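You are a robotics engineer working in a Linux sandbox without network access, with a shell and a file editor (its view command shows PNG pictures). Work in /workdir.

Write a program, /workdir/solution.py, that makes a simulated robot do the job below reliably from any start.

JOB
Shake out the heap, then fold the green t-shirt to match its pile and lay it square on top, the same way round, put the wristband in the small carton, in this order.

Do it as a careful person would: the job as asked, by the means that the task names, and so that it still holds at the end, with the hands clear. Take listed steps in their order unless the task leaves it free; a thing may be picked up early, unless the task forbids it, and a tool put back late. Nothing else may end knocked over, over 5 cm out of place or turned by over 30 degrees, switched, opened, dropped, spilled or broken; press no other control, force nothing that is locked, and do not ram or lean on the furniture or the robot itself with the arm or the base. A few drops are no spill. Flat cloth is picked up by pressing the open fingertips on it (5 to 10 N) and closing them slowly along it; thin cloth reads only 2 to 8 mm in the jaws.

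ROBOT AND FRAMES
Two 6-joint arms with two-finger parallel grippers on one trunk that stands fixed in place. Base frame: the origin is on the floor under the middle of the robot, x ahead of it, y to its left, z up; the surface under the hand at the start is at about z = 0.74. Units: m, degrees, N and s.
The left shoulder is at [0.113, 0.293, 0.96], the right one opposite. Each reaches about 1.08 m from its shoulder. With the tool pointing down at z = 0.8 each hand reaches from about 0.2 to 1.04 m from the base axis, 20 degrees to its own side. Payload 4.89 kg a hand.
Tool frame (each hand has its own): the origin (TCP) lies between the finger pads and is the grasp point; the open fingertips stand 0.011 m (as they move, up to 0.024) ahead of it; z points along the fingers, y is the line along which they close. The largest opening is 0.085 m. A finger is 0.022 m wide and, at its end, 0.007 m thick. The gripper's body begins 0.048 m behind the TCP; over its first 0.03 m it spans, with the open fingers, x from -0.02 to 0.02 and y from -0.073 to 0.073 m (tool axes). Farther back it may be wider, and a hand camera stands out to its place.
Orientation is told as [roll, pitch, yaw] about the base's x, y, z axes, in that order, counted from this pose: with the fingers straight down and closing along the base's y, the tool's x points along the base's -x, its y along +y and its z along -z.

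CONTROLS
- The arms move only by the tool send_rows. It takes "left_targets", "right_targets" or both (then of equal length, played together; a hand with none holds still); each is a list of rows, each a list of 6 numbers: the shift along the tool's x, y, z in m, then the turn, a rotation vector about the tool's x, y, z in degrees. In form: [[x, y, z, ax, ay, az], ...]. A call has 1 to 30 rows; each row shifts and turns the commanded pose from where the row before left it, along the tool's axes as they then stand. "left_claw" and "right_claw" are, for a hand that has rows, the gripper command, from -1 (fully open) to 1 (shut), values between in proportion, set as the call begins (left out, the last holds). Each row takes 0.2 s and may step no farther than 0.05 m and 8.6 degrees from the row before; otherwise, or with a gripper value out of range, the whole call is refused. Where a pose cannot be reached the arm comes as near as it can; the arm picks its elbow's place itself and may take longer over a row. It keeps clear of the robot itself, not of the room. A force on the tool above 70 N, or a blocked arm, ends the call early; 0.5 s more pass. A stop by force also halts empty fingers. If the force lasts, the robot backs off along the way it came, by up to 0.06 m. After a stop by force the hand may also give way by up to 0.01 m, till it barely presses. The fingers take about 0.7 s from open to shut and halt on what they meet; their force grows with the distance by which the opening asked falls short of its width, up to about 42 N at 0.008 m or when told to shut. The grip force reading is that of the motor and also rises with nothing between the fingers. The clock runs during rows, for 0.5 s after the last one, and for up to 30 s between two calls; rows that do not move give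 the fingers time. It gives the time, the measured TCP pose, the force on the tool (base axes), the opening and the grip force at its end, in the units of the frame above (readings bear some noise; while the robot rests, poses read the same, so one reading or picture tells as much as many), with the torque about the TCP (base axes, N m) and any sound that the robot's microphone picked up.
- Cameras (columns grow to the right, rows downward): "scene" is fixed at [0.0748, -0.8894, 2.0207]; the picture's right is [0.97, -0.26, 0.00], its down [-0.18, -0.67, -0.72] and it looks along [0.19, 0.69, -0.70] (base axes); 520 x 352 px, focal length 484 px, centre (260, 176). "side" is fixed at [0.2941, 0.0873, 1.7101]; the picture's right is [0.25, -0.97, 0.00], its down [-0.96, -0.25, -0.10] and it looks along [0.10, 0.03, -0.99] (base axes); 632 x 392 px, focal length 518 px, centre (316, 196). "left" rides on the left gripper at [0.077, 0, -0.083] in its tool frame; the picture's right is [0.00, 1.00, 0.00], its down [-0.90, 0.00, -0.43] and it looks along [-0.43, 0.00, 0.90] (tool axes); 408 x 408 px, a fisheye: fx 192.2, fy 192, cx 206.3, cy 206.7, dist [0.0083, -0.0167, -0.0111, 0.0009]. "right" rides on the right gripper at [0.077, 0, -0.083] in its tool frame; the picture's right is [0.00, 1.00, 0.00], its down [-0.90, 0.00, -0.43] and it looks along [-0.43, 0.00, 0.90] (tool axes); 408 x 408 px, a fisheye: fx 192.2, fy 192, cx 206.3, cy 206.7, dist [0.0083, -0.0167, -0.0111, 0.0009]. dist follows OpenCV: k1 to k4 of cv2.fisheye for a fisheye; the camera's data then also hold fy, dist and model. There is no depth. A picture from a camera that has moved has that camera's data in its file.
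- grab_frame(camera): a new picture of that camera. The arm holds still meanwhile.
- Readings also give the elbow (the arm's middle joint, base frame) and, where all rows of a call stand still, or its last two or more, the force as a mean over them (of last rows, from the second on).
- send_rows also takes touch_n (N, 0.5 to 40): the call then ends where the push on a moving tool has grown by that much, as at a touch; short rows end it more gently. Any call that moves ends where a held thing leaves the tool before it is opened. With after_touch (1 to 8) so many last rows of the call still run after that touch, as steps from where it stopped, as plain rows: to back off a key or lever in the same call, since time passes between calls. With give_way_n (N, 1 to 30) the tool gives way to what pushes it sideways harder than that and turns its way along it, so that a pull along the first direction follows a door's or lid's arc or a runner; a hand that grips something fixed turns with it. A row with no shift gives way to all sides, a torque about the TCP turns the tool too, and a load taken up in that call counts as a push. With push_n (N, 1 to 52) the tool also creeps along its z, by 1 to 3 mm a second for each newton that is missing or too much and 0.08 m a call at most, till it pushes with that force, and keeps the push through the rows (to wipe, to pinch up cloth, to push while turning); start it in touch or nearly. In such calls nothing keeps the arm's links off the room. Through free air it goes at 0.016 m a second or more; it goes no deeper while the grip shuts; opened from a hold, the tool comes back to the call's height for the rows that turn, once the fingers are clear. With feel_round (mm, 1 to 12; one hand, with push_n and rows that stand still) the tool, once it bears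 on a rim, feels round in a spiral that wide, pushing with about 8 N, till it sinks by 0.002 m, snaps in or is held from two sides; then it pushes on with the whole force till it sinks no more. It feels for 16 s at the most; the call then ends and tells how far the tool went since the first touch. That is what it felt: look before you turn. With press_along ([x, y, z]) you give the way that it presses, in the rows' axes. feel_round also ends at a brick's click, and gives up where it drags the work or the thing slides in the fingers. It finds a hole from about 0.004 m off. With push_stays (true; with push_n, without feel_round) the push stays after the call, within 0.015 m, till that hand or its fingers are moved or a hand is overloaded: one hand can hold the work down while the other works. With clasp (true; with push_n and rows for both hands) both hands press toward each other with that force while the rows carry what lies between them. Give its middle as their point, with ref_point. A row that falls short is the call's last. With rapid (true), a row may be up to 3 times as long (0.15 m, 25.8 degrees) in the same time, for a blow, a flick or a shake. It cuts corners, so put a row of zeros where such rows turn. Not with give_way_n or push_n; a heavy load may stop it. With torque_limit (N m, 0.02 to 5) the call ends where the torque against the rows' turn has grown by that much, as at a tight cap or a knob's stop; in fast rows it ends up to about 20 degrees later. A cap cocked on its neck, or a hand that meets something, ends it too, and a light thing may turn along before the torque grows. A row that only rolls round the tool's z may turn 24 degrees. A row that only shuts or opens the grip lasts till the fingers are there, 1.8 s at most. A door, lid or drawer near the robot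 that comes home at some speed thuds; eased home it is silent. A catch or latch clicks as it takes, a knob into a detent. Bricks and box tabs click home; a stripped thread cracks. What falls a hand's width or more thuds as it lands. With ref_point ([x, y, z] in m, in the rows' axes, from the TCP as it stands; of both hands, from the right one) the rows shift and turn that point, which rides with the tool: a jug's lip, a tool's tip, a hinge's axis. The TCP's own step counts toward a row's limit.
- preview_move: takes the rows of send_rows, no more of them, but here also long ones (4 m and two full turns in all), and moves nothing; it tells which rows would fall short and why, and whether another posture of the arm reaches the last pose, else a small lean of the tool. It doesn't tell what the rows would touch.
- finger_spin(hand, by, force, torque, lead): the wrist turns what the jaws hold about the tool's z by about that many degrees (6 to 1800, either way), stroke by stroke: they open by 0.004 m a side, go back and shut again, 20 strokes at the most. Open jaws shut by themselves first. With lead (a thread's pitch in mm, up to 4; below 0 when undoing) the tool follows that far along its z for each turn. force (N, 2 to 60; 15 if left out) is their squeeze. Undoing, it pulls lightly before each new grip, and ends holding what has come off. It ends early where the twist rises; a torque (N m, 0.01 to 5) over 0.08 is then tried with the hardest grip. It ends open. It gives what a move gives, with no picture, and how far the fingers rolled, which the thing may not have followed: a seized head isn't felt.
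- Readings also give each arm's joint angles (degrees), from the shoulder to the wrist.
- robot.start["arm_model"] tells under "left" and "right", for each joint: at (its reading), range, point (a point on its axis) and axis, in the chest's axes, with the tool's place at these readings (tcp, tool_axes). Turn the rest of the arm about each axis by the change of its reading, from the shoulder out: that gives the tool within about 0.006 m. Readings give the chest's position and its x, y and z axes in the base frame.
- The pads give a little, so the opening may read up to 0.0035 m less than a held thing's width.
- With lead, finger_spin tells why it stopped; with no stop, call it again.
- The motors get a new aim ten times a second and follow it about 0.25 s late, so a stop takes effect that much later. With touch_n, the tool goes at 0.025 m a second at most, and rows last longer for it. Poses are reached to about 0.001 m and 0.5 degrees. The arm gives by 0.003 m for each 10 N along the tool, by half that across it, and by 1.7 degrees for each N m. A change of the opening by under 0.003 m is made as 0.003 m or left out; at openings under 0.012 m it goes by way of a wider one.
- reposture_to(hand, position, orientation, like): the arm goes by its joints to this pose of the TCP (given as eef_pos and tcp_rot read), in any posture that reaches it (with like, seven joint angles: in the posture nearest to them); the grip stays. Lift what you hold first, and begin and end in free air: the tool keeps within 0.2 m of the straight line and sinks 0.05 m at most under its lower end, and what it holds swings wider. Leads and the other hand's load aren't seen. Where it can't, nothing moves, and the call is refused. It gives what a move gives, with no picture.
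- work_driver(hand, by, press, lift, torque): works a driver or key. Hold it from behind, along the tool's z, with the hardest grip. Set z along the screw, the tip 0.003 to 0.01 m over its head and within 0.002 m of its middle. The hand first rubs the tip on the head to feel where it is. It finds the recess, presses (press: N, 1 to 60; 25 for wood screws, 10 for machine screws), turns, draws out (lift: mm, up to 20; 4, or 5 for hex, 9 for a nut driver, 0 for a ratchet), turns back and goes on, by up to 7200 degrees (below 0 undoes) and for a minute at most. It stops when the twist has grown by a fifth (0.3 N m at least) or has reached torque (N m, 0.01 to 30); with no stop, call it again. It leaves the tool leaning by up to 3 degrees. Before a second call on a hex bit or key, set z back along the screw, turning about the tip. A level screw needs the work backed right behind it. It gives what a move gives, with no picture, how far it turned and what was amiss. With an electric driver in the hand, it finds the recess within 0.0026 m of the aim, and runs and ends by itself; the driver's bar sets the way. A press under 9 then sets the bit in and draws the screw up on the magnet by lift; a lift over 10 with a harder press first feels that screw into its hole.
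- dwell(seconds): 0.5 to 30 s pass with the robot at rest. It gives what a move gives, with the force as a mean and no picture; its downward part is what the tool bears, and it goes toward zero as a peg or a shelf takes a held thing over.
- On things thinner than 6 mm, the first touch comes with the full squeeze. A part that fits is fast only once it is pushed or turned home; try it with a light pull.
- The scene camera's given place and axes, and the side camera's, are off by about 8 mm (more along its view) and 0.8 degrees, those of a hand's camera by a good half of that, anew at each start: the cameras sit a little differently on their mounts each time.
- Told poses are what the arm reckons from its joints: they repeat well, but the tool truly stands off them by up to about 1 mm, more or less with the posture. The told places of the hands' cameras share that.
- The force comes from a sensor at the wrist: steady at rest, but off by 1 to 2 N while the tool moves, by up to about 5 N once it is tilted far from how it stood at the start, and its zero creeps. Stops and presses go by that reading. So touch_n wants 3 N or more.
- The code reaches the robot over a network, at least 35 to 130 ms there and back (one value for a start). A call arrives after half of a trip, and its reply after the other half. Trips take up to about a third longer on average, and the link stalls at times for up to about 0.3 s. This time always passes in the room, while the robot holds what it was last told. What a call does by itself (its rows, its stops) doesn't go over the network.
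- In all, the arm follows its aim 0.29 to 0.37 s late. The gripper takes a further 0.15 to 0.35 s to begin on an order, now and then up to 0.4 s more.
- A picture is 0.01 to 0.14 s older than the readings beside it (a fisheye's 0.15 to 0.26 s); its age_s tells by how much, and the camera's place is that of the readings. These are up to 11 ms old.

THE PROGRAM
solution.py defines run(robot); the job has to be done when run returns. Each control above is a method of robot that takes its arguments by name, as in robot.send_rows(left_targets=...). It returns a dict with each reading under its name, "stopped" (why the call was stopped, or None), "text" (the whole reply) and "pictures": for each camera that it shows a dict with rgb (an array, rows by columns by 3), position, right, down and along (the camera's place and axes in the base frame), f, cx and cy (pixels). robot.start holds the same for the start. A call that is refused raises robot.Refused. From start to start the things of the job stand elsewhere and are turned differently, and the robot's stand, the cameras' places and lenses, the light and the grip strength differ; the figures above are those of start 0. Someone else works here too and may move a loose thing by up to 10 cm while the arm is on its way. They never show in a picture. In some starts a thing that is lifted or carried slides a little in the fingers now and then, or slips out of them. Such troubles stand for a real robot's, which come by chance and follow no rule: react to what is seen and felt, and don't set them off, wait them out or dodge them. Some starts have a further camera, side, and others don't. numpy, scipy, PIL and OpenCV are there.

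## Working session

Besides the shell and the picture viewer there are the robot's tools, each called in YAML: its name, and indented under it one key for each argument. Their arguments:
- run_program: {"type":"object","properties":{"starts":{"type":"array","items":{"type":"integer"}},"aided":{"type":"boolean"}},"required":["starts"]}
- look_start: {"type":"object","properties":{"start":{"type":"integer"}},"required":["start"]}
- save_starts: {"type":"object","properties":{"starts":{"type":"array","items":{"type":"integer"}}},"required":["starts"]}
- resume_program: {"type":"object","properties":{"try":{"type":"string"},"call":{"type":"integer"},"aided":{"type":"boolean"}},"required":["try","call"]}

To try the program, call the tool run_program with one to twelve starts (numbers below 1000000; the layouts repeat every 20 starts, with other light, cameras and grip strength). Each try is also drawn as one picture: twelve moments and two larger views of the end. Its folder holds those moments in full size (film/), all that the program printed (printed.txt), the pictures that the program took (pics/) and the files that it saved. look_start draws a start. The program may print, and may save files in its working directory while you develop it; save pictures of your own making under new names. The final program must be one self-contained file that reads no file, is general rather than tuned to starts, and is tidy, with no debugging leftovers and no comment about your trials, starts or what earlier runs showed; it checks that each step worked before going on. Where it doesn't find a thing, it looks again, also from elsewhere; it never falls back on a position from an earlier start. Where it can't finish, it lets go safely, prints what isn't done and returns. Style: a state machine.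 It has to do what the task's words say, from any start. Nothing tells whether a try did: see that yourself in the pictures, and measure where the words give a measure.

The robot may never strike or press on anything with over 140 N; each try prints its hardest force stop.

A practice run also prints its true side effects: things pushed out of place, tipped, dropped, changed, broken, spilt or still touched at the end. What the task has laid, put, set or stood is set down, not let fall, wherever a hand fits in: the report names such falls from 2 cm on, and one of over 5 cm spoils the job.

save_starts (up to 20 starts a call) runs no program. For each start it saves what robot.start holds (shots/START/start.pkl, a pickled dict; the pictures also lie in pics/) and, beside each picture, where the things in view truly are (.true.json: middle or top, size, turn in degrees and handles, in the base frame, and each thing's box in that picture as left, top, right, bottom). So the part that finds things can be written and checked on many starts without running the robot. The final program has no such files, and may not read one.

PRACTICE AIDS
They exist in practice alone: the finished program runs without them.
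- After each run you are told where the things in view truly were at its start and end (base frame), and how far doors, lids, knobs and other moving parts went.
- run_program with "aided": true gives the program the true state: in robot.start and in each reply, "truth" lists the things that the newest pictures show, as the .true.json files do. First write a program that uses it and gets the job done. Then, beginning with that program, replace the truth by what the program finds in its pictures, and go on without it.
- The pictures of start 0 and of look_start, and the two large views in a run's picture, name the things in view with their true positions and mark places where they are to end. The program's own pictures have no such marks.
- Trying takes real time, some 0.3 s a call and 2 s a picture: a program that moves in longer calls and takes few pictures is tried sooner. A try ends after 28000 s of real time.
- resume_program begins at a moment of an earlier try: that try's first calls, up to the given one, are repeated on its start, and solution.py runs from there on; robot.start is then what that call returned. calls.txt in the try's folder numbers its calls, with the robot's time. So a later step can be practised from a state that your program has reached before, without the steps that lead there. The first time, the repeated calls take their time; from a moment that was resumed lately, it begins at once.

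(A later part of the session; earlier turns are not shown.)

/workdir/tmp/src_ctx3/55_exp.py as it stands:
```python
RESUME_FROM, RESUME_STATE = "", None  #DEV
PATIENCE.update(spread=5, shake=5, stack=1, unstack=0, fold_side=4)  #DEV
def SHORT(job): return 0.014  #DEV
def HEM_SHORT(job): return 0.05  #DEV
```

```bash
cd /workdir; cat src/10_base.py src/15_dev.py src/20_motion.py src/30_vision.py
```

```text
import time, pickle  #DEV
from collections import Counter
from contextlib import suppress

import cv2
import numpy as np
from scipy import ndimage
from scipy.spatial.transform import Rotation

HANDS = ("left", "right")
OTHER = {"left": "right", "right": "left"}
SIDE = {"left": 1.0, "right": -1.0}
AHEAD = {"left": 0.0, "right": 0.0}         # the hands' yaws, the jaws closing sideways
INWARD = {"left": -90.0, "right": 90.0}     # the jaws closing lengthwise, the cameras on the outside
UP = np.array([0.0, 0.0, 1.0])
TOOL_DOWN = np.diag([-1.0, 1.0, -1.0])
MAX_OPENING = 0.085
TIP = 0.023                 # fingertips ahead of the TCP, jaws half shut or more
SHUT_TIP = 0.0245
GIVE = 0.0003               # the arm's give along the tool, m per N
PINCH = 0.045               # the opening from which an edge of cloth is pinched
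TAUT = 2.0                  # the pull at which cloth counts as taut, N
FAST = 0.085                # the length of a row through free air
TABLE_DEPTH = 0.80
SHELF_DEPTH, SHELF_HEIGHT = 0.25, 0.56      # the shelf on the far wall, over the table
FREE_BEHIND = 0.24          # free room behind the robot's middle
GRIP_SPAN = 0.15            # between the hands, at an end of the narrow, folded t-shirt
PATIENCE = {"assess": 40, "shake": 16, "pull_apart": 16, "spread": 16, "fold_side": 12}  # else 8 entries a state
STEPS = ("shaking out the heap", "folding the t-shirt", "laying it on its pile", "putting the wristband in the carton")


def say(*a):  #DEV
    with open("log.txt", "a") as f: print(*a, file=f)  #DEV


# ------------------------------------------------------------------ geometry

def unit(v):
    v = np.asarray(v, float)
    return v / (np.linalg.norm(v) + 1e-12)


def heading(degrees):
    return np.array([np.cos(np.radians(degrees)), np.sin(np.radians(degrees))])


def bearing(v):
    return float(np.degrees(np.arctan2(v[1], v[0])))


def wrap(degrees, period=360.0):
    return (degrees + period / 2) % period - period / 2


def at(xy, z):
    return np.array([xy[0], xy[1], z], float)


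def turn(axis, degrees):
    return Rotation.from_rotvec(unit(axis) * np.radians(degrees)).as_matrix()


def tool(yaw=0.0, point=None, lean=0.0):
    """Tool axes: fingers down and turned by yaw, then leant to point toward a level direction."""
    axes = turn(UP, yaw) @ TOOL_DOWN
    return axes if point is None else leant(axes, point, lean)


def leant(axes, point, lean):
    return turn(np.cross(at(point, 0.0), UP), lean) @ axes


class Frame:
    """A place and a heading on the table. Own coordinates: across (to the left), along."""

    def __init__(self, origin, angle):
        self.origin, self.angle = np.array(origin[:2], float), float(angle)
        self.along, self.across = heading(angle), heading(angle + 90)

    def world(self, points):
        points = np.asarray(points, float)
        return self.origin + points[..., :1] * self.across + points[..., 1:2] * self.along

    def own(self, points):
        d = np.asarray(points, float)[..., :2] - self.origin
        return np.stack([d @ self.across, d @ self.along], -1)


def resample(line, spacing):
    line = np.asarray(line, float)
    s = np.r_[0, np.cumsum(np.linalg.norm(np.diff(line, axis=0), axis=1))]
    t = np.linspace(0, s[-1], max(int(s[-1] / spacing), 1) + 1)
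    return np.stack([np.interp(t, s, line[:, k]) for k in range(line.shape[1])], 1)


ARM_MODEL = {'left': {'at': [-22.56, -27.4, 0.0, 123.3, 95.87, 89.98, -22.54], 'range': [[-170.0, 170.0], [-95.0, 112.0], [0.0, 0.0], [2.0, 164.0], [-66.0, 273.0], [-170.0, 170.0], [-175.0, 175.0]], 'point': [[0.06, 0.42, 0.0], [0.113, 0.2926, 0.0], [0.113, 0.2926, 0.0], [-0.1179, 0.3385, 0.3773], [0.2421, 0.4881, 0.3371], [0.2909, 0.3708, 0.3371], [0.3832, 0.4091, 0.237]], 'axis': [[0.0, 0.0, -1.0], [-0.3837, 0.9235, 0.0], [0.0, 0.0, 0.0], [-0.3837, 0.9235, 0.0], [0.3837, -0.9235, 0.0], [0.9235, 0.3837, -0.0005], [0.0003, 0.0005, 1.0]], 'slides': [False, False, False, False, False, False, False], 'tcp': [0.3832, 0.4091, 0.095], 'tool_axes': [[-1.0, -0.0004, 0.0003], [-0.0004, 1.0, -0.0005], [-0.0003, -0.0005, -1.0]]}, 'right': {'at': [22.91, 16.59, 0.0, 90.71, 107.36, 90.0, 22.92], 'range': [[-170.0, 170.0], [-95.0, 112.0], [0.0, 0.0], [2.0, 164.0], [-66.0, 273.0], [-170.0, 170.0], [-175.0, 175.0]], 'point': [[0.06, -0.42, 0.0], [0.0063, -0.2929, 0.0], [0.0063, -0.2929, 0.0], [0.169, -0.3663, 0.4073], [0.5138, -0.2206, 0.2908], [0.4644, -0.1036, 0.2908], [0.5566, -0.0647, 0.1909]], 'axis': [[0.0, 0.0, 1.0], [-0.3893, 0.9211, 0.0], [0.0, 0.0, 0.0], [-0.3893, 0.9211, 0.0], [0.3893, -0.9211, 0.0], [-0.9211, -0.3893, -0.0011], [0.001, 0.0004, -1.0]], 'slides': [False, False, False, False, False, False, False], 'tcp': [0.5567, -0.0646, 0.0488], 'tool_axes': [[-1.0, 0.0002, -0.001], [0.0002, 1.0, 0.0004], [0.001, 0.0004, -1.0]]}}  #DEV
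LAYOUTS = [[0.3832, 0.4091, 1.0549], [0.3897, 0.4027, 1.0241], [0.4582, 0.323, 1.0887], [0.459, 0.3215, 1.0991], [0.4316, 0.3576, 1.1061], [0.3797, 0.4126, 1.0722], [0.3986, 0.3938, 1.1127], [0.4005, 0.3921, 1.0831], [0.4692, 0.3652, 1.0887], [0.3862, 0.407, 1.0261], [0.4207, 0.3701, 1.0473], [0.4431, 0.4112, 1.0912], [0.4031, 0.3894, 1.0558], [0.3678, 0.4954, 1.0465], [0.3945, 0.3979, 1.0675], [0.3753, 0.4172, 1.0678], [0.412, 0.3797, 1.0277], [0.4893, 0.3888, 1.0689], [0.4342, 0.3543, 1.0527], [0.5193, 0.371, 1.0295]]  #DEV
# -------------------------------------------------------------------- motion

class Setback(Exception):
    """A step did not go as planned; the hands let go and the table is looked at anew."""


class Room:
    """What the arms have to keep clear of. The edges are filled in from a picture."""

    def __init__(self):
        self.table = 0.74
        self.near, self.far, self.left = 0.18, 0.98, 0.68

    @property
    def front(self):
        """Where the part of the table begins that the hands can work on."""
        return max(self.near, 0.24)

    def admits(self, balls):
        x, y, z, radius = balls.T
        under_shelf = (x + radius > self.far - SHELF_DEPTH) & (z + radius > self.table + SHELF_HEIGHT)
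        at_wall = (x + radius > self.far) | (y + radius > self.left + 0.015)
        return not np.any(under_shelf | at_wall | (x - radius < -FREE_BEHIND))


class Kinematics:
    """One arm, from the model that the robot gives of itself."""

    def __init__(self, model, chest):
        joints = [k for k, (low, high) in enumerate(model["range"]) if high > low]
        self.home, self.limits, self.points, self.axes = (
            np.array(model[key], float)[joints] for key in ("at", "range", "point", "axis"))
        self.joints = joints
        self.points += chest
        self.tcp, self.tool = np.array(model["tcp"]) + chest, np.array(model["tool_axes"]).T

    def forward(self, angles):
        turns = Rotation.from_rotvec(self.axes * np.radians(angles - self.home)[:, None]).as_matrix()
        axes, shift, points, lines = np.eye(3), np.zeros(3), [], []
        for point, line, step in zip(self.points, self.axes, turns):
            points.append(axes @ point + shift)
            lines.append(axes @ line)
            shift, axes = shift + axes @ (point - step @ point), axes @ step
        return axes @ self.tcp + shift, axes @ self.tool, np.array(points), np.array(lines)

    def solve(self, position, axes, angles, least_bend=12.0):
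        """Joint angles for a pose, with the arm not fully stretched, or None."""
        for _ in range(30):
            tcp, now, points, lines = self.forward(angles)
            error = np.r_[position - tcp, 0.3 * Rotation.from_matrix(axes @ now.T).as_rotvec()]
            if np.linalg.norm(error) < 0.001:
                return angles if angles[2] > least_bend else None
            rates = np.r_[np.cross(lines, tcp - points).T, 0.3 * lines.T]
            step = np.degrees(rates.T @ np.linalg.solve(rates @ rates.T + 1e-4 * np.eye(6), error))
            angles = np.clip(angles + step * min(1, 30 / np.abs(step).max()), *self.limits.T)
        return None

    def balls(self, angles):
        """Balls (x, y, z, radius) that cover the arm from the upper arm to the fingertips."""
        tcp, axes, points, _ = self.forward(angles)
        ahead, side = axes[:, 2], unit((points[1] - points[0]) * [1, 1, 0])
        wrist, elbow = tcp - 0.242 * ahead, points[2] + 0.131 * side
        links = [(points[1], elbow, 0.055), (elbow, points[2], 0.062), (points[2], points[3], 0.045),
                 (points[3] + 0.02 * unit(points[3] - points[4]), points[4], 0.045),
                 (points[4], wrist, 0.045), (wrist - 0.02 * ahead, tcp - 0.1 * ahead, 0.043),
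                 (tcp - 0.07 * ahead - 0.035 * axes[:, 1], tcp - 0.07 * ahead + 0.035 * axes[:, 1], 0.025),
                 (tcp, tcp - 0.07 * ahead, 0.015), (tcp - 0.1 * ahead, tcp - 0.09 * ahead + 0.08 * axes[:, 0], 0.02)]
        share = np.linspace(0, 1, 8)[:, None]
        return np.vstack([np.c_[a + share * (b - a), np.full(8, radius)] for a, b, radius in links])


def descent(poses, height):
    """The stations that come down to poses from that far above them, slowly at the end."""
    return [dict({hand: (position + above * UP, axes) for hand, (position, axes) in poses.items()}, step=step)
            for above, step in ((height, FAST), (0.02, 0.048), (0.0, 0.01))]


class Arms:
    """Both arms, moved by poses (position, axes) in the base frame."""

    def __init__(self, robot, room):
        self.robot, self.room, self.reading = robot, room, robot.start
        model = robot.start["arm_model"]  #FINAL
        model = robot.start.get("arm_model") or ARM_MODEL  #DEV
        self.arm = {h: Kinematics(model[h], np.array(robot.start["chest position"])) for h in HANDS}
        self.pose = {h: self.measured(h) for h in HANDS}
        self.gripping, self.settled = set(), True
        self.t0, self.calls = time.time(), 0  #DEV

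    def measured(self, hand):
        axes = Rotation.from_euler("xyz", self.reading[hand + "_tcp_rot"], degrees=True).as_matrix()
        return np.array(self.reading[hand + "_eef_pos"], float), axes @ TOOL_DOWN

    def position(self, hand):
        return self.pose[hand][0]

    def axes(self, hand):
        return self.pose[hand][1]

    def opening(self, hand):
        return self.reading[hand + "_gripper_width"]

    def force(self, hand):
        return np.array(self.reading[hand + "_contact_force"], float)

    def angles(self, hand):
        return np.array(self.reading[hand + "_joint angles"], float)[self.arm[hand].joints]

    def holds(self, hand):
        return hand in self.gripping and self.opening(hand) > 0.0008

    def admits(self, hand, pose):
        angles = self.arm[hand].solve(*pose, self.arm[hand].home * [0, 1, 1, 1, 1, 0], least_bend=20.0)
        return angles is not None and self.room.admits(self.arm[hand].balls(angles))

    def eased(self, hand, position, axes, way=None):
        """The pose, leant about the fingertips and away from the shoulder as far as reach and room ask."""
        way = np.asarray(position)[:2] - self.arm[hand].points[0, :2] if way is None else way
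        for lean in range(0, 61, 5):
            tilted = leant(axes, way, lean)
            pose = position + TIP * (axes - tilted)[:, 2], tilted
            if self.admits(hand, pose):
                break
        return pose

    def plan(self, stations, step, turn_step):
        """One pose for each row and hand. A station names poses by hand, and may set step or rows."""
        paths = {h: [self.pose[h]] for h in HANDS if any(h in station for station in stations)}
        for station in stations:
            legs = {}
            for hand, path in paths.items():
                position, axes = station.get(hand, path[-1])
                legs[hand] = position - path[-1][0], Rotation.from_matrix(path[-1][1].T @ axes).as_rotvec()
            rows = int(np.ceil(max([station.get("rows", 1)] + [
                max(np.linalg.norm(shift) / station.get("step", step), np.degrees(np.linalg.norm(spin)) / turn_step)
                for shift, spin in legs.values()])))
            for hand, (shift, spin) in legs.items():
                position, axes = paths[hand][-1]
                paths[hand] += [(position + shift * k / rows, axes @ Rotation.from_rotvec(spin * k / rows).as_matrix())
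                                for k in range(1, rows + 1)]
        return paths

    def objection(self, paths, margin=0.005):
        """Why the paths can't be gone, or None."""
        angles = {h: self.angles(h) for h in HANDS}
        balls = {h: self.arm[h].balls(angles[h]) for h in HANDS}
        for k in range(1, len(next(iter(paths.values())))):
            for hand, path in paths.items():
                angles[hand] = self.arm[hand].solve(*path[k], angles[hand])
                if angles[hand] is None:
                    return f"the {hand} hand can't reach {np.round(path[k][0], 2)}"
                balls[hand] = self.arm[hand].balls(angles[hand])
                if not self.room.admits(balls[hand]):
                    return f"the {hand} arm would meet the room at {np.round(path[k][0], 2)}"
            a, b = balls["left"], balls["right"]
            if (np.linalg.norm(a[:, None, :3] - b[None, :, :3], axis=2) - a[:, None, 3] - b[None, :, 3]).min() < margin:
                return "the arms would meet"
        return None

    def can(self, *stations, margin=0.005):
        return self.objection(self.plan(stations, 0.05, 12.0), margin) is None

    def move(self, *stations, step=0.048, jaws=None, **options):
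        """Goes through the stations. True if it was stopped by the touch that was asked for."""
        rapid = max(station.get("step", step) for station in stations) > 0.05
        paths = self.plan(stations, step, 16.0 if rapid else 8.4)
        objection = self.objection(paths)
        if objection:
            raise Setback(objection)
        if rapid:
            options["rapid"] = True
        for hand, opening in (jaws or {}).items():
            options[hand + "_claw"] = 1 - 2 * opening / MAX_OPENING
        for first in range(0, len(next(iter(paths.values()))) - 1, 30):
            pieces = {hand: path[first:first + 31] for hand, path in paths.items()}
            rows = {hand + "_targets": [[*map(float, a.T @ (q - p)),
                                         *map(float, Rotation.from_matrix(a.T @ b).as_rotvec(degrees=True))]
                                        for (p, a), (q, b) in zip(piece, piece[1:])]
                    for hand, piece in pieces.items()}
            self.reading, self.settled = self.robot.send_rows(**rows, **options), False
            self.pose.update({hand: piece[-1] for hand, piece in pieces.items()})
            self.log(pieces)  #DEV
            stop = self.reading["stopped"]
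            short = any(np.linalg.norm(self.measured(h)[0] - self.position(h)) > 0.02 for h in pieces)
            if stop or short:
                self.pose.update({hand: self.measured(hand) for hand in pieces})
                if "touch_n" in options and stop:
                    return True
                say(self.reading["text"])  #DEV
                raise Setback(stop or "an arm fell short")
        return False

    def set_jaws(self, hands, opening, gripping=False):
        self.gripping = self.gripping | set(hands) if gripping else self.gripping - set(hands)
        self.move({hand: self.pose[hand] for hand in hands}, jaws={hand: opening for hand in hands})

    def shifted(self, hands, by):
        return {hand: (self.position(hand) + by, self.axes(hand)) for hand in hands}

    def picture(self, hand):
        """A picture from a hand's camera, once the arm has come to rest."""
        if not self.settled:
            self.robot.dwell(seconds=0.5)
            self.calls += 1  #DEV
        self.settled = True
        reply = self.robot.grab_frame(camera=hand)
        self.truth = reply.get("truth"); self.calls += 1  #DEV
        return reply["pictures"][hand]

    def log(self, hands):  #DEV
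        r = self.reading; self.calls += 1  #DEV
        say("    #%d t%.1f r%.0f" % (self.calls, r["time_s"], time.time() - self.t0), *["%s %s %s w%.1f F%s" % (h[0], np.round(r[h + "_eef_pos"], 3).tolist(), [round(v) for v in r[h + "_tcp_rot"]], 1000 * self.opening(h), [round(v) for v in self.force(h)]) for h in hands], r["stopped"] or "", *[x for x in r["text"].split("\n") if ":" not in x])  #DEV


# -------------------------------------------------------------------- vision

CELL = 0.002
X_FAR, X_NEAR, Y_LEFT, Y_RIGHT = 1.14, 0.12, 0.72, -0.82
GRID = np.stack(np.meshgrid(np.arange(X_FAR, X_NEAR, -CELL), np.arange(Y_LEFT, Y_RIGHT, -CELL),
                            indexing="ij"), -1).astype(np.float32)
RING = 0.035 * np.array([heading(angle) for angle in range(0, 360, 10)])


def to_cell(points):
    points = np.asarray(points, float)
    return np.stack([(Y_LEFT - points[..., 1]) / CELL, (X_FAR - points[..., 0]) / CELL], -1)


def from_cell(cells):
    cells = np.asarray(cells, float)
    return np.stack([X_FAR - cells[..., 1] * CELL, Y_LEFT - cells[..., 0] * CELL], -1)


def sample(image, points):
    cells = to_cell(points)
    return ndimage.map_coordinates(image, [cells[..., 1], cells[..., 0]], order=1, mode="nearest")


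def filled(polygon):
    mask = np.zeros(GRID.shape[:2], np.uint8)
    cv2.fillPoly(mask, [np.round(to_cell(polygon) * 16).astype(np.int32)], 1, shift=4)
    return mask > 0


def disc(radius):
    size = 2 * int(round(radius / CELL)) + 1
    return cv2.getStructuringElement(cv2.MORPH_ELLIPSE, (size, size))


def grown(mask, by):
    grow = cv2.dilate if by > 0 else cv2.erode
    return grow(mask.astype(np.uint8), disc(abs(by))) > 0


def patches(mask, least_area):
    """The connected parts of a mask, holes filled, largest first."""
    contours, _ = cv2.findContours(mask.astype(np.uint8), cv2.RETR_EXTERNAL, cv2.CHAIN_APPROX_NONE)
    contours = [c for c in contours if cv2.contourArea(c) * CELL ** 2 >= least_area]
    return [Patch(c) for c in sorted(contours, key=cv2.contourArea, reverse=True)]


class Patch:
    """A region of the table, as a mask and as an outline."""

    def __init__(self, contour):
        mask = np.zeros(GRID.shape[:2], np.uint8)
        cv2.drawContours(mask, [contour], -1, 1, cv2.FILLED)
        self.mask = mask > 0
        self.points = GRID[self.mask].astype(float)
        self.area = len(self.points) * CELL ** 2
        self.centre = self.points.mean(0)
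        line = ndimage.gaussian_filter1d(from_cell(contour[:, 0]), 1.0, axis=0, mode="wrap")
        self.outline = resample(np.vstack([line, line[:1]]), 0.003)[:-1]
        self._distance = None

    def distance(self, points):
        """Signed distance to the outline, negative inside."""
        if self._distance is None:
            inside = self.mask.astype(np.uint8)
            field = (cv2.distanceTransform(1 - inside, cv2.DIST_L2, 5)
                     - cv2.distanceTransform(inside, cv2.DIST_L2, 5))
            self._distance = cv2.GaussianBlur((field - 0.5 * np.sign(field)) * CELL, (0, 0), 0.8)
        return sample(self._distance, points)

    def inward(self, point, reach=0.035):
        """The direction from a point of the outline into the region."""
        near = self.points[np.linalg.norm(self.points - point, axis=1) < reach]
        return unit((near.mean(0) if len(near) else self.centre) - point)

    def nearest(self, point):
        return self.outline[np.argmin(np.linalg.norm(self.outline - point, axis=1))]


def project(camera, points):
    """Picture columns and rows of points of the base frame, and whether they are in view."""
    axes = np.array([camera["right"], camera["down"], camera["along"]], np.float32)
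    x, y, z = np.moveaxis((points - np.asarray(camera["position"], np.float32)) @ axes.T, -1, 0)
    radius = np.hypot(x, y) + 1e-9
    angle = np.arctan2(radius, z)
    k1, k2, k3, k4 = (float(k) for k in camera["dist"])
    square = angle * angle
    scale = angle * (1 + square * (k1 + square * (k2 + square * (k3 + square * k4)))) / radius
    return camera["cx"] + camera["f"] * scale * x, camera["cy"] + camera["fy"] * scale * y, angle < 1.07


class TopView:
    """A hand camera's picture, drawn from straight above on a level plane."""

    def __init__(self, camera, z):
        self.camera, self.z = camera, z
        self.eye = np.asarray(camera["position"], float)
        column, row, self.seen = project(camera, np.dstack([GRID, np.full(GRID.shape[:2], z, np.float32)]))
        picture = np.asarray(camera["rgb"], np.float32)
        self.rgb = cv2.remap(picture, column.astype(np.float32), row.astype(np.float32), cv2.INTER_LINEAR)
        self.rgb *= self.seen[..., None]
        colours = self.rgb[::6, ::6][self.seen[::6, ::6]]
        pale = colours[np.ptp(colours, axis=1) < 0.35 * colours.max(1)]
        bright = pale[pale.sum(1) >= np.percentile(pale.sum(1), 40)]
        self.colour = cv2.GaussianBlur(self.rgb / np.median(bright, axis=0).astype(np.float32), (0, 0), 0.7)
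        self.red, self.green, self.blue = np.moveaxis(self.colour, -1, 0)

    def cloth(self):
        tint = (self.green - self.red) / (self.green + 0.04)
        mask = (tint > 0.22) & (self.green - self.blue > 0.1 * self.green + 0.01) & (self.green > 0.07)
        return cv2.morphologyEx(mask.astype(np.uint8), cv2.MORPH_OPEN, disc(CELL)) > 0

    def raised(self, points, z):
        """Where points of this view truly lie if they are at the height z."""
        return self.eye[:2] + (np.asarray(points) - self.eye[:2]) * (self.eye[2] - z) / (self.eye[2] - self.z)

    def lowered(self, points, z):
        """Where points at the height z show in this view."""
        return self.eye[:2] + (np.asarray(points) - self.eye[:2]) * (self.eye[2] - self.z) / (self.eye[2] - z)

    def behind(self, centre, radius):
        """The part of this view that a ball hides."""
        rays = np.dstack([GRID, np.full(GRID.shape[:2], self.z)]) - self.eye
        return np.linalg.norm(np.cross(rays, centre - self.eye), axis=2) < radius * np.linalg.norm(rays, axis=2)
```

```bash
cd /workdir; cat src/40_shirt.py src/50_things.py src/55_exp.py
```

```text
# ------------------------------------------------------------- shirt outline

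# Half of the flat shirt, from the middle of the collar's top: across, and along toward the hem.
NECK, COLLAR, SEAM, ARM = (0.0, 0.016), (0.055, 0.0), (0.145, 0.050), (0.190, 0.076)
CUFF_TOP, CUFF_LOW, ARMPIT, HEM = (0.259, 0.129), (0.208, 0.199), (0.168, 0.186), (0.168, 0.472)
NECKLINE = [NECK, (0.022, 0.014), (0.042, 0.008), COLLAR]
SHOULDER_WEIGHTS = np.array([3.0, 1.0, 1.0])     # of the misfits of the neckline and the two shoulders


def mirrored(points, side=-1.0):
    return np.asarray(points, float) * [side, 1.0]


def traced(half, spacing=0.008):
    """Points and outward normals along a piece of the outline and its mirror image."""
    line = resample(np.vstack([mirrored(half)[:0:-1], half]), spacing)
    tangent = np.gradient(line, axis=0)
    tangent /= np.linalg.norm(tangent, axis=1, keepdims=True)
    return line, np.stack([tangent[:, 1], -tangent[:, 0]], 1)


def snapped(patch, frame, points, slack=0.006, rounds=12):
    """The frame moved so that the given own points come onto the patch's outline."""
    for _ in range(rounds):
        world = frame.world(points)
        gap = patch.distance(world)
        slope = np.stack([patch.distance(world + d) - patch.distance(world - d)
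                          for d in np.eye(2) * CELL], 1) / (2 * CELL)
        arm = world - frame.origin
        rows = np.c_[slope, arm[:, 0] * slope[:, 1] - arm[:, 1] * slope[:, 0]]
        weighted = rows.T / (1 + (gap / slack) ** 2) ** 2
        step = -np.linalg.solve(weighted @ rows + np.diag([0.3, 0.3, 0.003]), weighted @ gap)
        frame = Frame(frame.origin + step[:2], frame.angle + np.degrees(step[2]))
    return frame


def misfit(patch, world, normals, gap=0.02, angle=30.0):
    """0 for a point that lies on the outline and faces its way, 1 for one that is off by gap or by angle."""
    slope = [patch.distance(world + 0.004 * d) - patch.distance(world - 0.004 * d)
             for d in (normals[..., ::-1] * [-1, 1], normals)]
    return np.minimum(np.abs(patch.distance(world)) / gap + np.abs(np.degrees(np.arctan2(*slope))) / angle, 1.0)


def find_shoulders(patch):
    """The frame in which collar and shoulders best fit the outline, and the misfit of the three."""
    points, normals = traced(NECKLINE + [SEAM, ARM])
    parts = [np.abs(points[:, 0]) < 0.065, points[:, 0] >= 0.065, points[:, 0] <= -0.065]

    def rate(costs):
        return np.stack([costs[..., part].mean(-1) for part in parts], -1)

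    def turned(vectors, angle):
        c, s = np.cos(angle)[..., None], np.sin(angle)[..., None]
        return np.stack([vectors[:, 1] * c - vectors[:, 0] * s, vectors[:, 1] * s + vectors[:, 0] * c], -1)

    line = patch.outline
    chord = (np.roll(line, -12, 0) - np.roll(line, 12, 0))[::2]
    angles = np.arctan2(chord[:, 1], chord[:, 0]) + np.pi / 2
    inward = np.c_[np.cos(angles), np.sin(angles)]
    angles += np.pi * (patch.distance(line[::2] + 0.01 * inward) > patch.distance(line[::2] - 0.01 * inward))
    angles = (angles[:, None] + np.radians([-16, -8, 0, 8, 16])).ravel()
    origins = np.repeat(line[::2], 5, 0) - NECK[1] * np.c_[np.cos(angles), np.sin(angles)]
    coarse = rate(misfit(patch, origins[:, None] + turned(points, angles), turned(normals, angles), 0.04, 60.0))
    best = None
    for k in np.argsort(2 * coarse[:, 0] + coarse[:, 1:].min(1) + 0.5 * coarse[:, 1:].max(1))[:16]:
        frame = snapped(patch, Frame(origins[k], np.degrees(angles[k])), points)
        costs = [misfit(patch, frame.world(points[parts[0]]), frame.world(normals[parts[0]]) - frame.origin).mean()]
        grips = []
        for side, part in ((1, parts[1]), (-1, parts[2])):
            hinge = mirrored(COLLAR, side)
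            swung = [Frame(frame.world(hinge), frame.angle + swing) for swing in range(-15, 16, 3)]
            fits = [misfit(patch, f.world(points[part] - hinge), f.world(normals[part]) - f.origin).mean()
                    for f in swung]
            costs.append(min(fits))
            grips.append(swung[int(np.argmin(fits))])
        if best is None or costs @ SHOULDER_WEIGHTS < best[1] @ SHOULDER_WEIGHTS:
            best = frame, np.array(costs), grips
    return best


class Layout:
    """A t-shirt's outline in a frame that heads from the collar to the hem."""

    def __init__(self, patch, frame):
        self.patch, self.frame = patch, frame
        self.points, self.outline = frame.own(patch.points), frame.own(patch.outline)

    def edge(self, side, along):
        """How far out the cloth reaches on one side, at a distance from the collar."""
        near = self.outline[np.abs(self.outline[:, 1] - along) < 0.006, 0]
        return float(np.max(side * near)) if len(near) else 0.0

    def end(self, across, way=1.0):
        """Where the cloth ends toward the hem, or toward the collar, at a distance from the middle."""
        near = self.outline[np.abs(self.outline[:, 0] - across) < 0.006, 1]
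        return way * float(np.max(way * near)) if len(near) else 0.0

    def reaches(self):
        """How far a folded t-shirt's four edges lie from the origin, for the most part and at the farthest."""
        along = np.linspace(-0.08, 0.08, 17)
        usual = [np.median([way * self.end(a, way) if axis else self.edge(way, a) for a in along])
                 for way in (1, -1) for axis in (0, 1)]
        return np.array(usual), np.r_[self.outline.max(0), -self.outline.min(0)]

    def sleeve(self, side):
        """The share of a sleeve that lies outside the body."""
        shape = np.array([(0.18, 0.07), CUFF_TOP, CUFF_LOW, (0.18, 0.19)], np.float32)
        out = (side * self.points[:, 0] > 0.18) & (self.points[:, 1] < 0.24)
        return out.sum() * CELL ** 2 / cv2.contourArea(shape)

    def is_flat(self):
        """Whether the t-shirt has its full width and length, with both sleeves out."""
        widths = [self.edge(1, along) + self.edge(-1, along) for along in (0.24, 0.34, 0.44)]
        top = mirrored(NECKLINE[-1:] + [SEAM])[::-1].tolist() + [NECK, COLLAR, SEAM]
        lacking = np.mean([self.end(across, -1) - along for across, along in top])
        say("flat?", round(self.frame.angle), np.round(widths, 3), round(lacking, 3), np.round([self.sleeve(1), self.sleeve(-1)], 2))  #DEV
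        return (abs(self.frame.angle) < 20 and 0.315 < min(widths) and max(widths) < 0.36 and abs(lacking) < 0.012
                and min(self.sleeve(1), self.sleeve(-1)) > 0.55)

    def cuff(self, side):
        """The outermost point of a sleeve."""
        line = self.outline[self.outline[:, 1] < 0.24]
        reach = line @ mirrored(heading(CUFF_WAY), side)
        return self.patch.nearest(self.frame.world(line[reach > reach.max() - 0.008].mean(0)))


def spread_layout(patch):
    """The layout of a t-shirt that lies spread out with its collar near, from its sides and its hem."""
    layout = Layout(patch, Frame(patch.centre, 0.0))
    for _ in range(3):
        hem = np.median([layout.end(across) for across in (-0.1, 0.0, 0.1)])
        alongs, top = hem - np.linspace(0.04, 0.25, 12), hem - HEM[1]
        slope, offset = np.polyfit(alongs, [(layout.edge(1, a) - layout.edge(-1, a)) / 2 for a in alongs], 1)
        frame = layout.frame
        layout = Layout(patch, Frame(frame.world([offset + slope * top, top]), frame.angle + np.degrees(np.arctan(slope))))
    return layout


# ------------------------------------------------------ table, pile and carton

def table_edges(view):
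    """The near and the left edge of the table, from the steps in brightness."""
    grey = np.where(view.seen & ~grown(view.cloth(), 0.01), np.log(view.blue + 0.1), np.inf)
    xs, ys = GRID[:, 0, 0], GRID[0, :, 1]

    def drops(lines):
        counts = np.isfinite(lines).sum(1)
        profile = np.where(counts > 20, np.sort(lines, 1)[np.arange(len(lines)), counts // 3], np.nan)
        return np.nan_to_num(np.roll(profile, 3) - np.roll(profile, -3))

    step = drops(grey[:, np.abs(ys - view.eye[1]) < 0.3]) * ((xs > 0.14) & (xs < 0.36))
    first = np.argmax(step > 0.5 * step.max())
    near = float(xs[first + np.argmax(step[first:first + 6])])
    step = -drops(grey[(xs > near + 0.02) & (xs < near + 0.4)].T) * ((ys > 0.45) & (ys < 0.7))
    return near, float(ys[np.argmax(step)])


def boxed(points):
    """The smallest rectangle round points: a frame at its middle that heads away, and its sizes."""
    centre, size, angle = cv2.minAreaRect(np.asarray(points, np.float32))
    frame = Frame(centre, wrap(angle, 90.0))
    return frame, np.ptp(frame.own(points), axis=0)


def corners(frame, size):
    return frame.world(np.array([[1, 1], [-1, 1], [-1, -1], [1, -1]]) * np.asarray(size) / 2)


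def band_mask(view):
    warm = np.minimum(view.red, view.green)
    mask = (view.blue < 0.55 * warm) & (view.green > 0.78 * view.red) & (view.red > 0.85 * view.green) & (warm > 0.12)
    return cv2.morphologyEx(mask.astype(np.uint8), cv2.MORPH_CLOSE, disc(0.008)) > 0


def carton_mask(view):
    return ((view.green < 0.82 * view.red) & (view.blue < 0.68 * view.red) & (view.green > 0.45 * view.red)
            & (view.red > 0.12))


def print_of(view, patch):
    """The points of the pale print that lie within a patch of cloth."""
    pale = view.red > 0.5 * (np.median(view.red[patch.mask]) + np.median(view.red[grown(patch.mask, 0.03) & ~patch.mask]))
    return GRID[pale & grown(patch.mask, -0.012)].astype(float)


def height_between(first, second, region):
    """The height of a level, patterned region, from two views of it."""
    points = GRID[filled(region)].astype(float)
    heights = first.z + np.arange(-0.05, 0.06, 0.001)
    own = sample(first.red, points)
    scores = [np.corrcoef(own, sample(second.red, second.lowered(first.raised(points, z), z)))[0, 1] for z in heights]
    return float(heights[np.argmax(scores)])


RESUME_FROM, RESUME_STATE, STOP_AFTER = "", None, None  #DEV
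PATIENCE.update(spread=4, shake=7, stack=1, unstack=0, fold_side=4, take_band=3, put_band=3)  #DEV
CUFF_WAY, GRIP_AT, PULL_PINCH, RELAX = 0, SEAM, (0.035, 0.005), 0.0
LAY_END = (0.16, 0.07, 10), (0.10, 0.033, 0)
HEM_INSET, SHORT, TENSION, SLEEVE_HEIGHT, FOLD_LEAN, HEM_SHORT = 0.045, (0.018, 0.026), (0.008, 0.008), (0.02, 0.03), 45, 0.05
def variant(number, resumed):  #DEV
    import os, json  #DEV
    if resumed:  #DEV
        names = sorted(os.listdir("/workdir/tmp/queue"))  #DEV
        if not names: return {}  #DEV
        chosen = json.load(open("/workdir/tmp/queue/" + names[0])); os.remove("/workdir/tmp/queue/" + names[0])  #DEV
        return chosen  #DEV
    return json.load(open("/workdir/tmp/variants.json")).get(str(number), {})  #DEV
```

```bash
cd /workdir; sed -n 1,290p src/60_job.py
```

```text
# ----------------------------------------------------------------------- job

class Job:
    """The state machine: each state does one step, checks it and returns the next state."""

    def __init__(self, robot):
        self.room = Room()
        self.arms = Arms(robot, self.room)
        self.middle = 0.0                   # y of the middle of the free room on the table
        self.things = np.zeros((0, 2))      # outlines that the fingers keep away from
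        self.held = np.zeros((0, 2))        # where the hands last held the cloth
        self.pile = self.pile_size = self.pile_top = None
        self.view = self.shirt = self.layout = self.carton = None
        self.grips, self.sides = {}, []     # the pinches and the folds that come next
        self.tries, self.spreads = Counter(), 0
        self.steps_done = 0

    def run(self):
        state = self.survey
        state = self.resumed(state)  #DEV
        while state:
            self.tries[state.__name__] += 1
            self.checkpoint(state)  #DEV
            if self.tries[state.__name__] > PATIENCE.get(state.__name__, 8):
                break
            try:
                state = state()
            except Setback as setback:
                print(f"{state.__name__}: {setback}")
                say("SETBACK", setback)  #DEV
                self.let_go()
                state = self.survey if self.pile_top is None else self.assess if self.steps_done < 3 else self.take_band
        self.let_go()
        print("Not done: " + "; ".join(STEPS[self.steps_done:]) if STEPS[self.steps_done:] else "Done.")

    # ------------------------------------------------------------ moves

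    def look_pose(self, hand):
        return np.array([self.room.front + 0.32, self.middle + (0.05 if hand == "left" else -0.41),
                         self.room.table + 0.41]), tool()

    def aside(self):
        """Where the left hand waits while the right one works in the middle."""
        return np.array([self.room.near + 0.28, self.middle + 0.33, self.room.table + 0.36]), tool()

    def withdraw(self, *hands):
        """Takes the hands up and to where their cameras overlook the table."""
        arms = self.arms
        clear = [{h: arms.eased(h, np.maximum(arms.position(h), least), arms.axes(h)) for h in hands}
                 for least in ([0.0, -1.0, self.room.table + 0.12], [0.4, -1.0, self.room.table + 0.2])]
        arms.move(*clear, {h: self.look_pose(h) for h in hands}, step=FAST)

    def let_go(self):
        """Sets down what the hands hold and takes them clear, as far as that can be done."""
        arms = self.arms
        holding = [hand for hand in HANDS if arms.holds(hand)]
        if holding:
            with suppress(Setback):
                for height, touch in ((0.12, {}), (0.035, {"touch_n": 6.0})):
                    arms.move({hand: arms.eased(hand, at(arms.position(hand), min(arms.position(hand)[2], self.room.table + height)),
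                                                arms.axes(hand)) for hand in holding}, **touch)
        if arms.gripping:
            with suppress(Setback):
                widest = max(arms.opening(hand) for hand in arms.gripping)
                arms.set_jaws(list(arms.gripping), min(max(PINCH, widest + 0.012), MAX_OPENING))
        for hands in (HANDS, HANDS[:1], HANDS[1:], HANDS[:1]):
            if any(np.linalg.norm(arms.position(h) - self.look_pose(h)[0]) > 0.01 for h in hands):
                with suppress(Setback):
                    self.withdraw(*hands)

    def pinch_poses(self, grips, yaws, inset=0.005, height=0.0):
        """A grip is a point of the cloth's edge and the direction into the cloth; the jaws close along it."""
        return {hand: self.arms.eased(hand, at(point + inset * inward, self.room.table + height + TIP),
                                      tool(yaws[hand] + wrap(bearing(inward) - 90 - yaws[hand], 180)))
                for hand, (point, inward) in grips.items()}

    def pinch(self, grips, yaws=AHEAD, opening=0.035, inset=0.005, height=0.0):
        """Pinches edges of the cloth, and tries once more, further in, with a hand that stays empty."""
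        arms = self.arms
        for attempt in range(2):
            poses = self.pinch_poses(grips, yaws, inset + 0.01 * attempt, height - 0.001 * attempt)
            arms.move(*descent(poses, 0.04 if attempt else 0.11), jaws={hand: opening for hand in grips})
            arms.set_jaws(grips, 0.0, gripping=True)
            grips = {hand: grip for hand, grip in grips.items() if not arms.holds(hand)}
            if not grips:
                return
            arms.move(arms.shifted(grips, 0.04 * UP))
        raise Setback("the cloth was missed")

    def check_grip(self, *hands):
        if not all(self.arms.holds(hand) for hand in hands):
            raise Setback("it slipped out of the fingers")

    def release(self, *hands):
        self.check_grip(*hands)
        self.arms.set_jaws(hands, PINCH)
        self.withdraw(*hands)

    def abreast(self, centre, z, span, yaws, lean=0.0, turned=0.0):
        """Both hands side by side on a level line."""
        half = heading(90 + turned) * span / 2
        return {hand: self.arms.eased(hand, at(centre + SIDE[hand] * half, z),
                                      tool(yaws[hand] + turned, heading(turned), lean)) for hand in HANDS}

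    def stretch(self, centre, z, span, yaws, longest):
        """Parts the hands till the cloth between them is taut, and gives their distance."""
        arms = self.arms
        while span < longest:
            span += 0.015
            arms.move(self.abreast(centre, z, span, yaws))
            self.check_grip(*HANDS)
            if (arms.force("right") - arms.force("left"))[1] > 2 * TAUT:
                break
        return span

    def arc(self, starts, targets, way, lean):
        """The stations that carry pinched edges over the cloth to their targets, which lie toward way."""
        stations = []
        for share, rise, tilt in ((0.12, 0.4, 0.0), (0.4, 0.8, 0.3), (0.65, 0.7, 0.7), (0.9, 0.25, 1.0), (1.0, 0.0, 1.0)):
            stations.append({})
            for hand, (start, axes) in starts.items():
                start = start + TIP * axes[:, 2]
                path = targets[hand] - start
                skew = wrap(bearing(axes[:, 1]) - bearing(way), 180)
                axes = leant(turn(UP, -2 * skew * share) @ axes, -way, tilt * lean)
                tip = start + share * path + (0.008 * (1 - share) + rise * np.linalg.norm(path) / 2) * UP
                stations[-1][hand] = self.arms.eased(hand, tip - TIP * axes[:, 2], axes)
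        return stations

    def turn_over(self, targets, way, lean):
        """Lays the pinched edges down at their targets and slips off them."""
        arms = self.arms
        upright = {hand: tool(bearing(arms.axes(hand)[:, 1]) - 90) for hand in HANDS}
        arms.move(*self.arc(arms.pose, targets, way, lean), step=0.035)
        self.check_grip(*HANDS)
        arms.set_jaws(HANDS, 0.02)
        arms.move(*({hand: arms.eased(hand, *pose) for hand, pose in arms.shifted(HANDS, by).items()}
                    for by in (at(0.03 * way, 0.025), at(0.035 * way, 0.05))), step=0.03)
        arms.move({hand: arms.eased(hand, arms.position(hand) + at(-0.04 * way, 0.05), upright[hand]) for hand in HANDS}, step=FAST)
        self.withdraw(*HANDS)

    def shake_and_draw(self):
        """Shakes what the right hand holds and draws it out along the table, to find its lowest end."""
        arms, room = self.arms, self.room
        self.spreads = self.steps_done = 0
        top = np.array([0.55, 0.0, room.table + 0.55])
        stations = [{"right": arms.eased("right", *arms.shifted(["right"], 0.15 * UP)["right"])},
                    {"right": (top, tool()), "step": FAST}, {"rows": 1}]
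        for drop in (0.1, 0.0) * 2:
            stations += [{"right": (top - drop * UP, tool()), "step": 0.12}, {"rows": 1}]
        arms.move(*stations)
        self.check_grip("right")
        end = np.array([room.near + 0.47, self.middle - 0.41, room.table + 0.05])
        arms.move({"right": (end, tool()), "left": self.look_pose("left")})
        self.check_grip("right")
        shirt = self.find_shirt()
        point = shirt.outline[np.argmax(np.linalg.norm(shirt.outline - end[:2], axis=1))]
        self.grips = {"left": (point, unit(shirt.inward(point) + unit(end[:2] - point)))}
        say("line", np.linalg.norm(point - end[:2]).round(3))  #DEV
        if np.linalg.norm(point - end[:2]) > 0.41:
            return self.pull_apart
        self.held = end[None, :2]
        self.release("right")
        return self.assess

    # ------------------------------------------------------------ looks

    def look(self, hand="left", height=0.003):
        self.view = TopView(self.arms.picture(hand), self.room.table + height)
        return self.view

    def on_table(self):
        return (GRID[..., 0] > self.room.near + 0.006) & (GRID[..., 1] < self.room.left - 0.006)

    def find_pile(self):
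        """Looks for the pile from above, and keeps a frame at its middle that heads toward the collar."""
        view = self.look("right", (self.pile_top or self.room.table + 0.04) - self.room.table)
        for patch in sorted(patches(view.cloth(), 0.03), key=lambda patch: patch.centre[1]):
            frame, size = boxed(patch.outline)
            alike = max(size) < 0.29 if self.pile_top is None else np.abs(size - self.pile_size).max() < 0.012
            if alike and patch.area > 0.82 * np.prod(size) and patch.centre[1] < self.middle - 0.2:
                self.pile, self.pile_size = frame, size if self.pile_top is None else self.pile_size
                say("pile", frame.origin.round(3), round(frame.angle, 1), size.round(3), [(t["centre"], t["yaw"] + 90) for t in self.arms.truth or [] if t["name"].startswith("folded")])  #DEV
                return True
        return False

    def find_room(self, view):
        """Finds the middle of the free room between the pile and the other things in a view."""
        things = patches((band_mask(view) | carton_mask(view)) & self.on_table(), 0.001)
        if things:
            self.things = np.vstack([view.raised(thing.outline[::4], self.room.table + 0.05) for thing in things])
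            self.middle = (self.things[:, 1].min() + corners(self.pile, self.pile_size)[:, 1].max()) / 2
        return bool(things)

    def find_shirt(self, hand="left", height=0.003):
        """The largest piece of cloth in a camera's view that is not the pile."""
        view = self.look(hand, height)
        rim = corners(self.pile, self.pile_size + 0.012)
        hull = cv2.convexHull(np.vstack([rim, view.lowered(rim, self.pile_top)]).astype(np.float32))[:, 0]
        found = patches(grown(grown(view.cloth() & ~filled(hull), -0.004), 0.004), 0.008)
        self.shirt = found[0] if found else None
        self.draw()  #DEV
        if not found:
            raise Setback("the t-shirt is not in view")
        return self.shirt

    def find_thing(self, mask_of, least_area, name):
        """A thing in the left camera's view, as the hull of its outline at half its height."""
        view = self.look("left", 0.025)
        mask = mask_of(view) & self.on_table()
        if self.arms.holds("left"):
            mask &= ~view.behind(self.arms.position("left") - 0.01 * UP, 0.05)
        found = patches(grown(grown(mask, -0.002), 0.002), least_area)
        if not found:
            raise Setback(f"the {name} is not in view")
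        hull = cv2.convexHull(found[0].outline.astype(np.float32))[:, 0]
        self.shirt = None; self.draw(hull, name=name)  #DEV
        say(name, patches(filled(hull), 0)[0].centre.round(3), boxed(hull)[1].round(3), round(boxed(hull)[0].angle), [t.get("centre") for t in self.arms.truth or [] if name in t["name"]])  #DEV
        return patches(filled(hull), 0)[0]

    def height_at(self, hand, point, expected):
        """Feels for the height of what lies under a point."""
        arms = self.arms
        arms.move({hand: (at(point, expected + TIP + 0.03), tool())}, step=FAST, jaws={hand: 0.0})
        if not arms.move({hand: (at(point, expected + TIP - 0.03), tool())}, step=0.003, touch_n=4.0):
            raise Setback("nothing was felt")
        return arms.position(hand)[2] - SHUT_TIP + GIVE * arms.force(hand)[2]

    def clearance(self, points):
        """How far points lie from the pile, the other things and the table's near edge."""
        from_pile = (np.abs(self.pile.own(points)) - self.pile_size / 2).max(1)
        from_things = np.linalg.norm(points[:, None] - self.things, axis=2).min(1)
        return np.minimum.reduce([from_pile, from_things, points[:, 0] - self.room.near + 0.02])

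    # ------------------------------------------------------------ states

    def survey(self):
        """Finds the table, the pile and the free room between it and the other things."""
        arms, room = self.arms, self.room
        self.middle = (-0.04, 0.03, -0.1)[(self.tries["survey"] - 1) % 3]
        arms.move({h: self.look_pose(h) for h in HANDS}, step=FAST, jaws={h: MAX_OPENING for h in HANDS})
        view = self.look()
        room.near, room.left = table_edges(view)
        room.far = room.near + TABLE_DEPTH
        if not (self.find_pile() and self.find_room(view)):
            return self.survey
        above = self.view
        arms.move(arms.shifted(["right"], [0.0, 0.17, 0.0]), step=FAST)
        top = height_between(above, self.look("right", 0.04), corners(self.pile, 0.8 * self.pile_size))
        room.table = self.height_at("right", [room.near + 0.48, self.middle - 0.15], room.table)
        self.pile_top = top
        self.withdraw(*HANDS)
        say("room", vars(room), "middle", self.middle, "left", self.things[:, 1].min(), "pile top", top)  #DEV
        return self.assess

    def assess(self):
        """Looks how the t-shirt lies and chooses the next step toward having it flat and on its face."""
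        self.steps_done = min(self.steps_done, 1)
        self.find_pile()
        try:
            shirt = self.find_shirt()
        except Setback:
            return self.unstack
        self.find_room(self.view)
        frame, costs, shoulders = find_shoulders(shirt)
        face_up = len(print_of(self.view, shirt)) * CELL ** 2 > 0.0004
        known = shirt.area > 0.07 and costs @ SHOULDER_WEIGHTS < 2.42
        self.draw(frame.world(traced(NECKLINE + [SEAM])[0]), print_of(self.view, shirt)[::20].reshape(-1, 2), name="a")  #DEV
        say("assess area %.3f" % shirt.area, "costs", costs.round(2), round(costs @ SHOULDER_WEIGHTS, 2), frame.origin.round(3), round(frame.angle), "face_up", face_up)  #DEV
        if shirt.area > 0.14 and not face_up:
            self.layout = spread_layout(shirt)
            if self.layout.is_flat():
                self.sides, self.steps_done = [1, -1], 1
                return self.fold_side
        if known and not face_up and abs(frame.angle) < 62 and self.spreads < 2:
            self.grips = {hand: (shirt.nearest(shoulder.world(mirrored(np.subtract(GRIP_AT, COLLAR), SIDE[hand]))), shoulder.along)
                          for hand, shoulder in zip(HANDS, shoulders)}
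            return self.spread
        self.grips = {"right": self.loose_end(frame.world(mirrored([HEM, ARM], 1 if face_up else -1)) if known else [])}
        return self.shake

    def loose_end(self, wanted):
        """A far, sharp end of the cloth that the right hand can pinch: near a wanted point, else one not held last."""
        shirt, outline = self.shirt, self.shirt.outline
        sharp = np.array([np.mean(shirt.distance(point + RING) > 0) for point in outline])
        fresh = np.linalg.norm(outline[:, None] - self.held, axis=2).min(1, initial=1.0) > 0.12
        merit = np.linalg.norm(outline - shirt.centre, axis=1) + 0.15 * sharp + fresh + 8 * (self.clearance(outline) > 0.04)
        for point, reach, worth in zip(wanted, (0.11, 0.05), (4, 2)):
            merit += worth * (np.linalg.norm(outline - point, axis=1) < reach)
        for _ in range(6):
```

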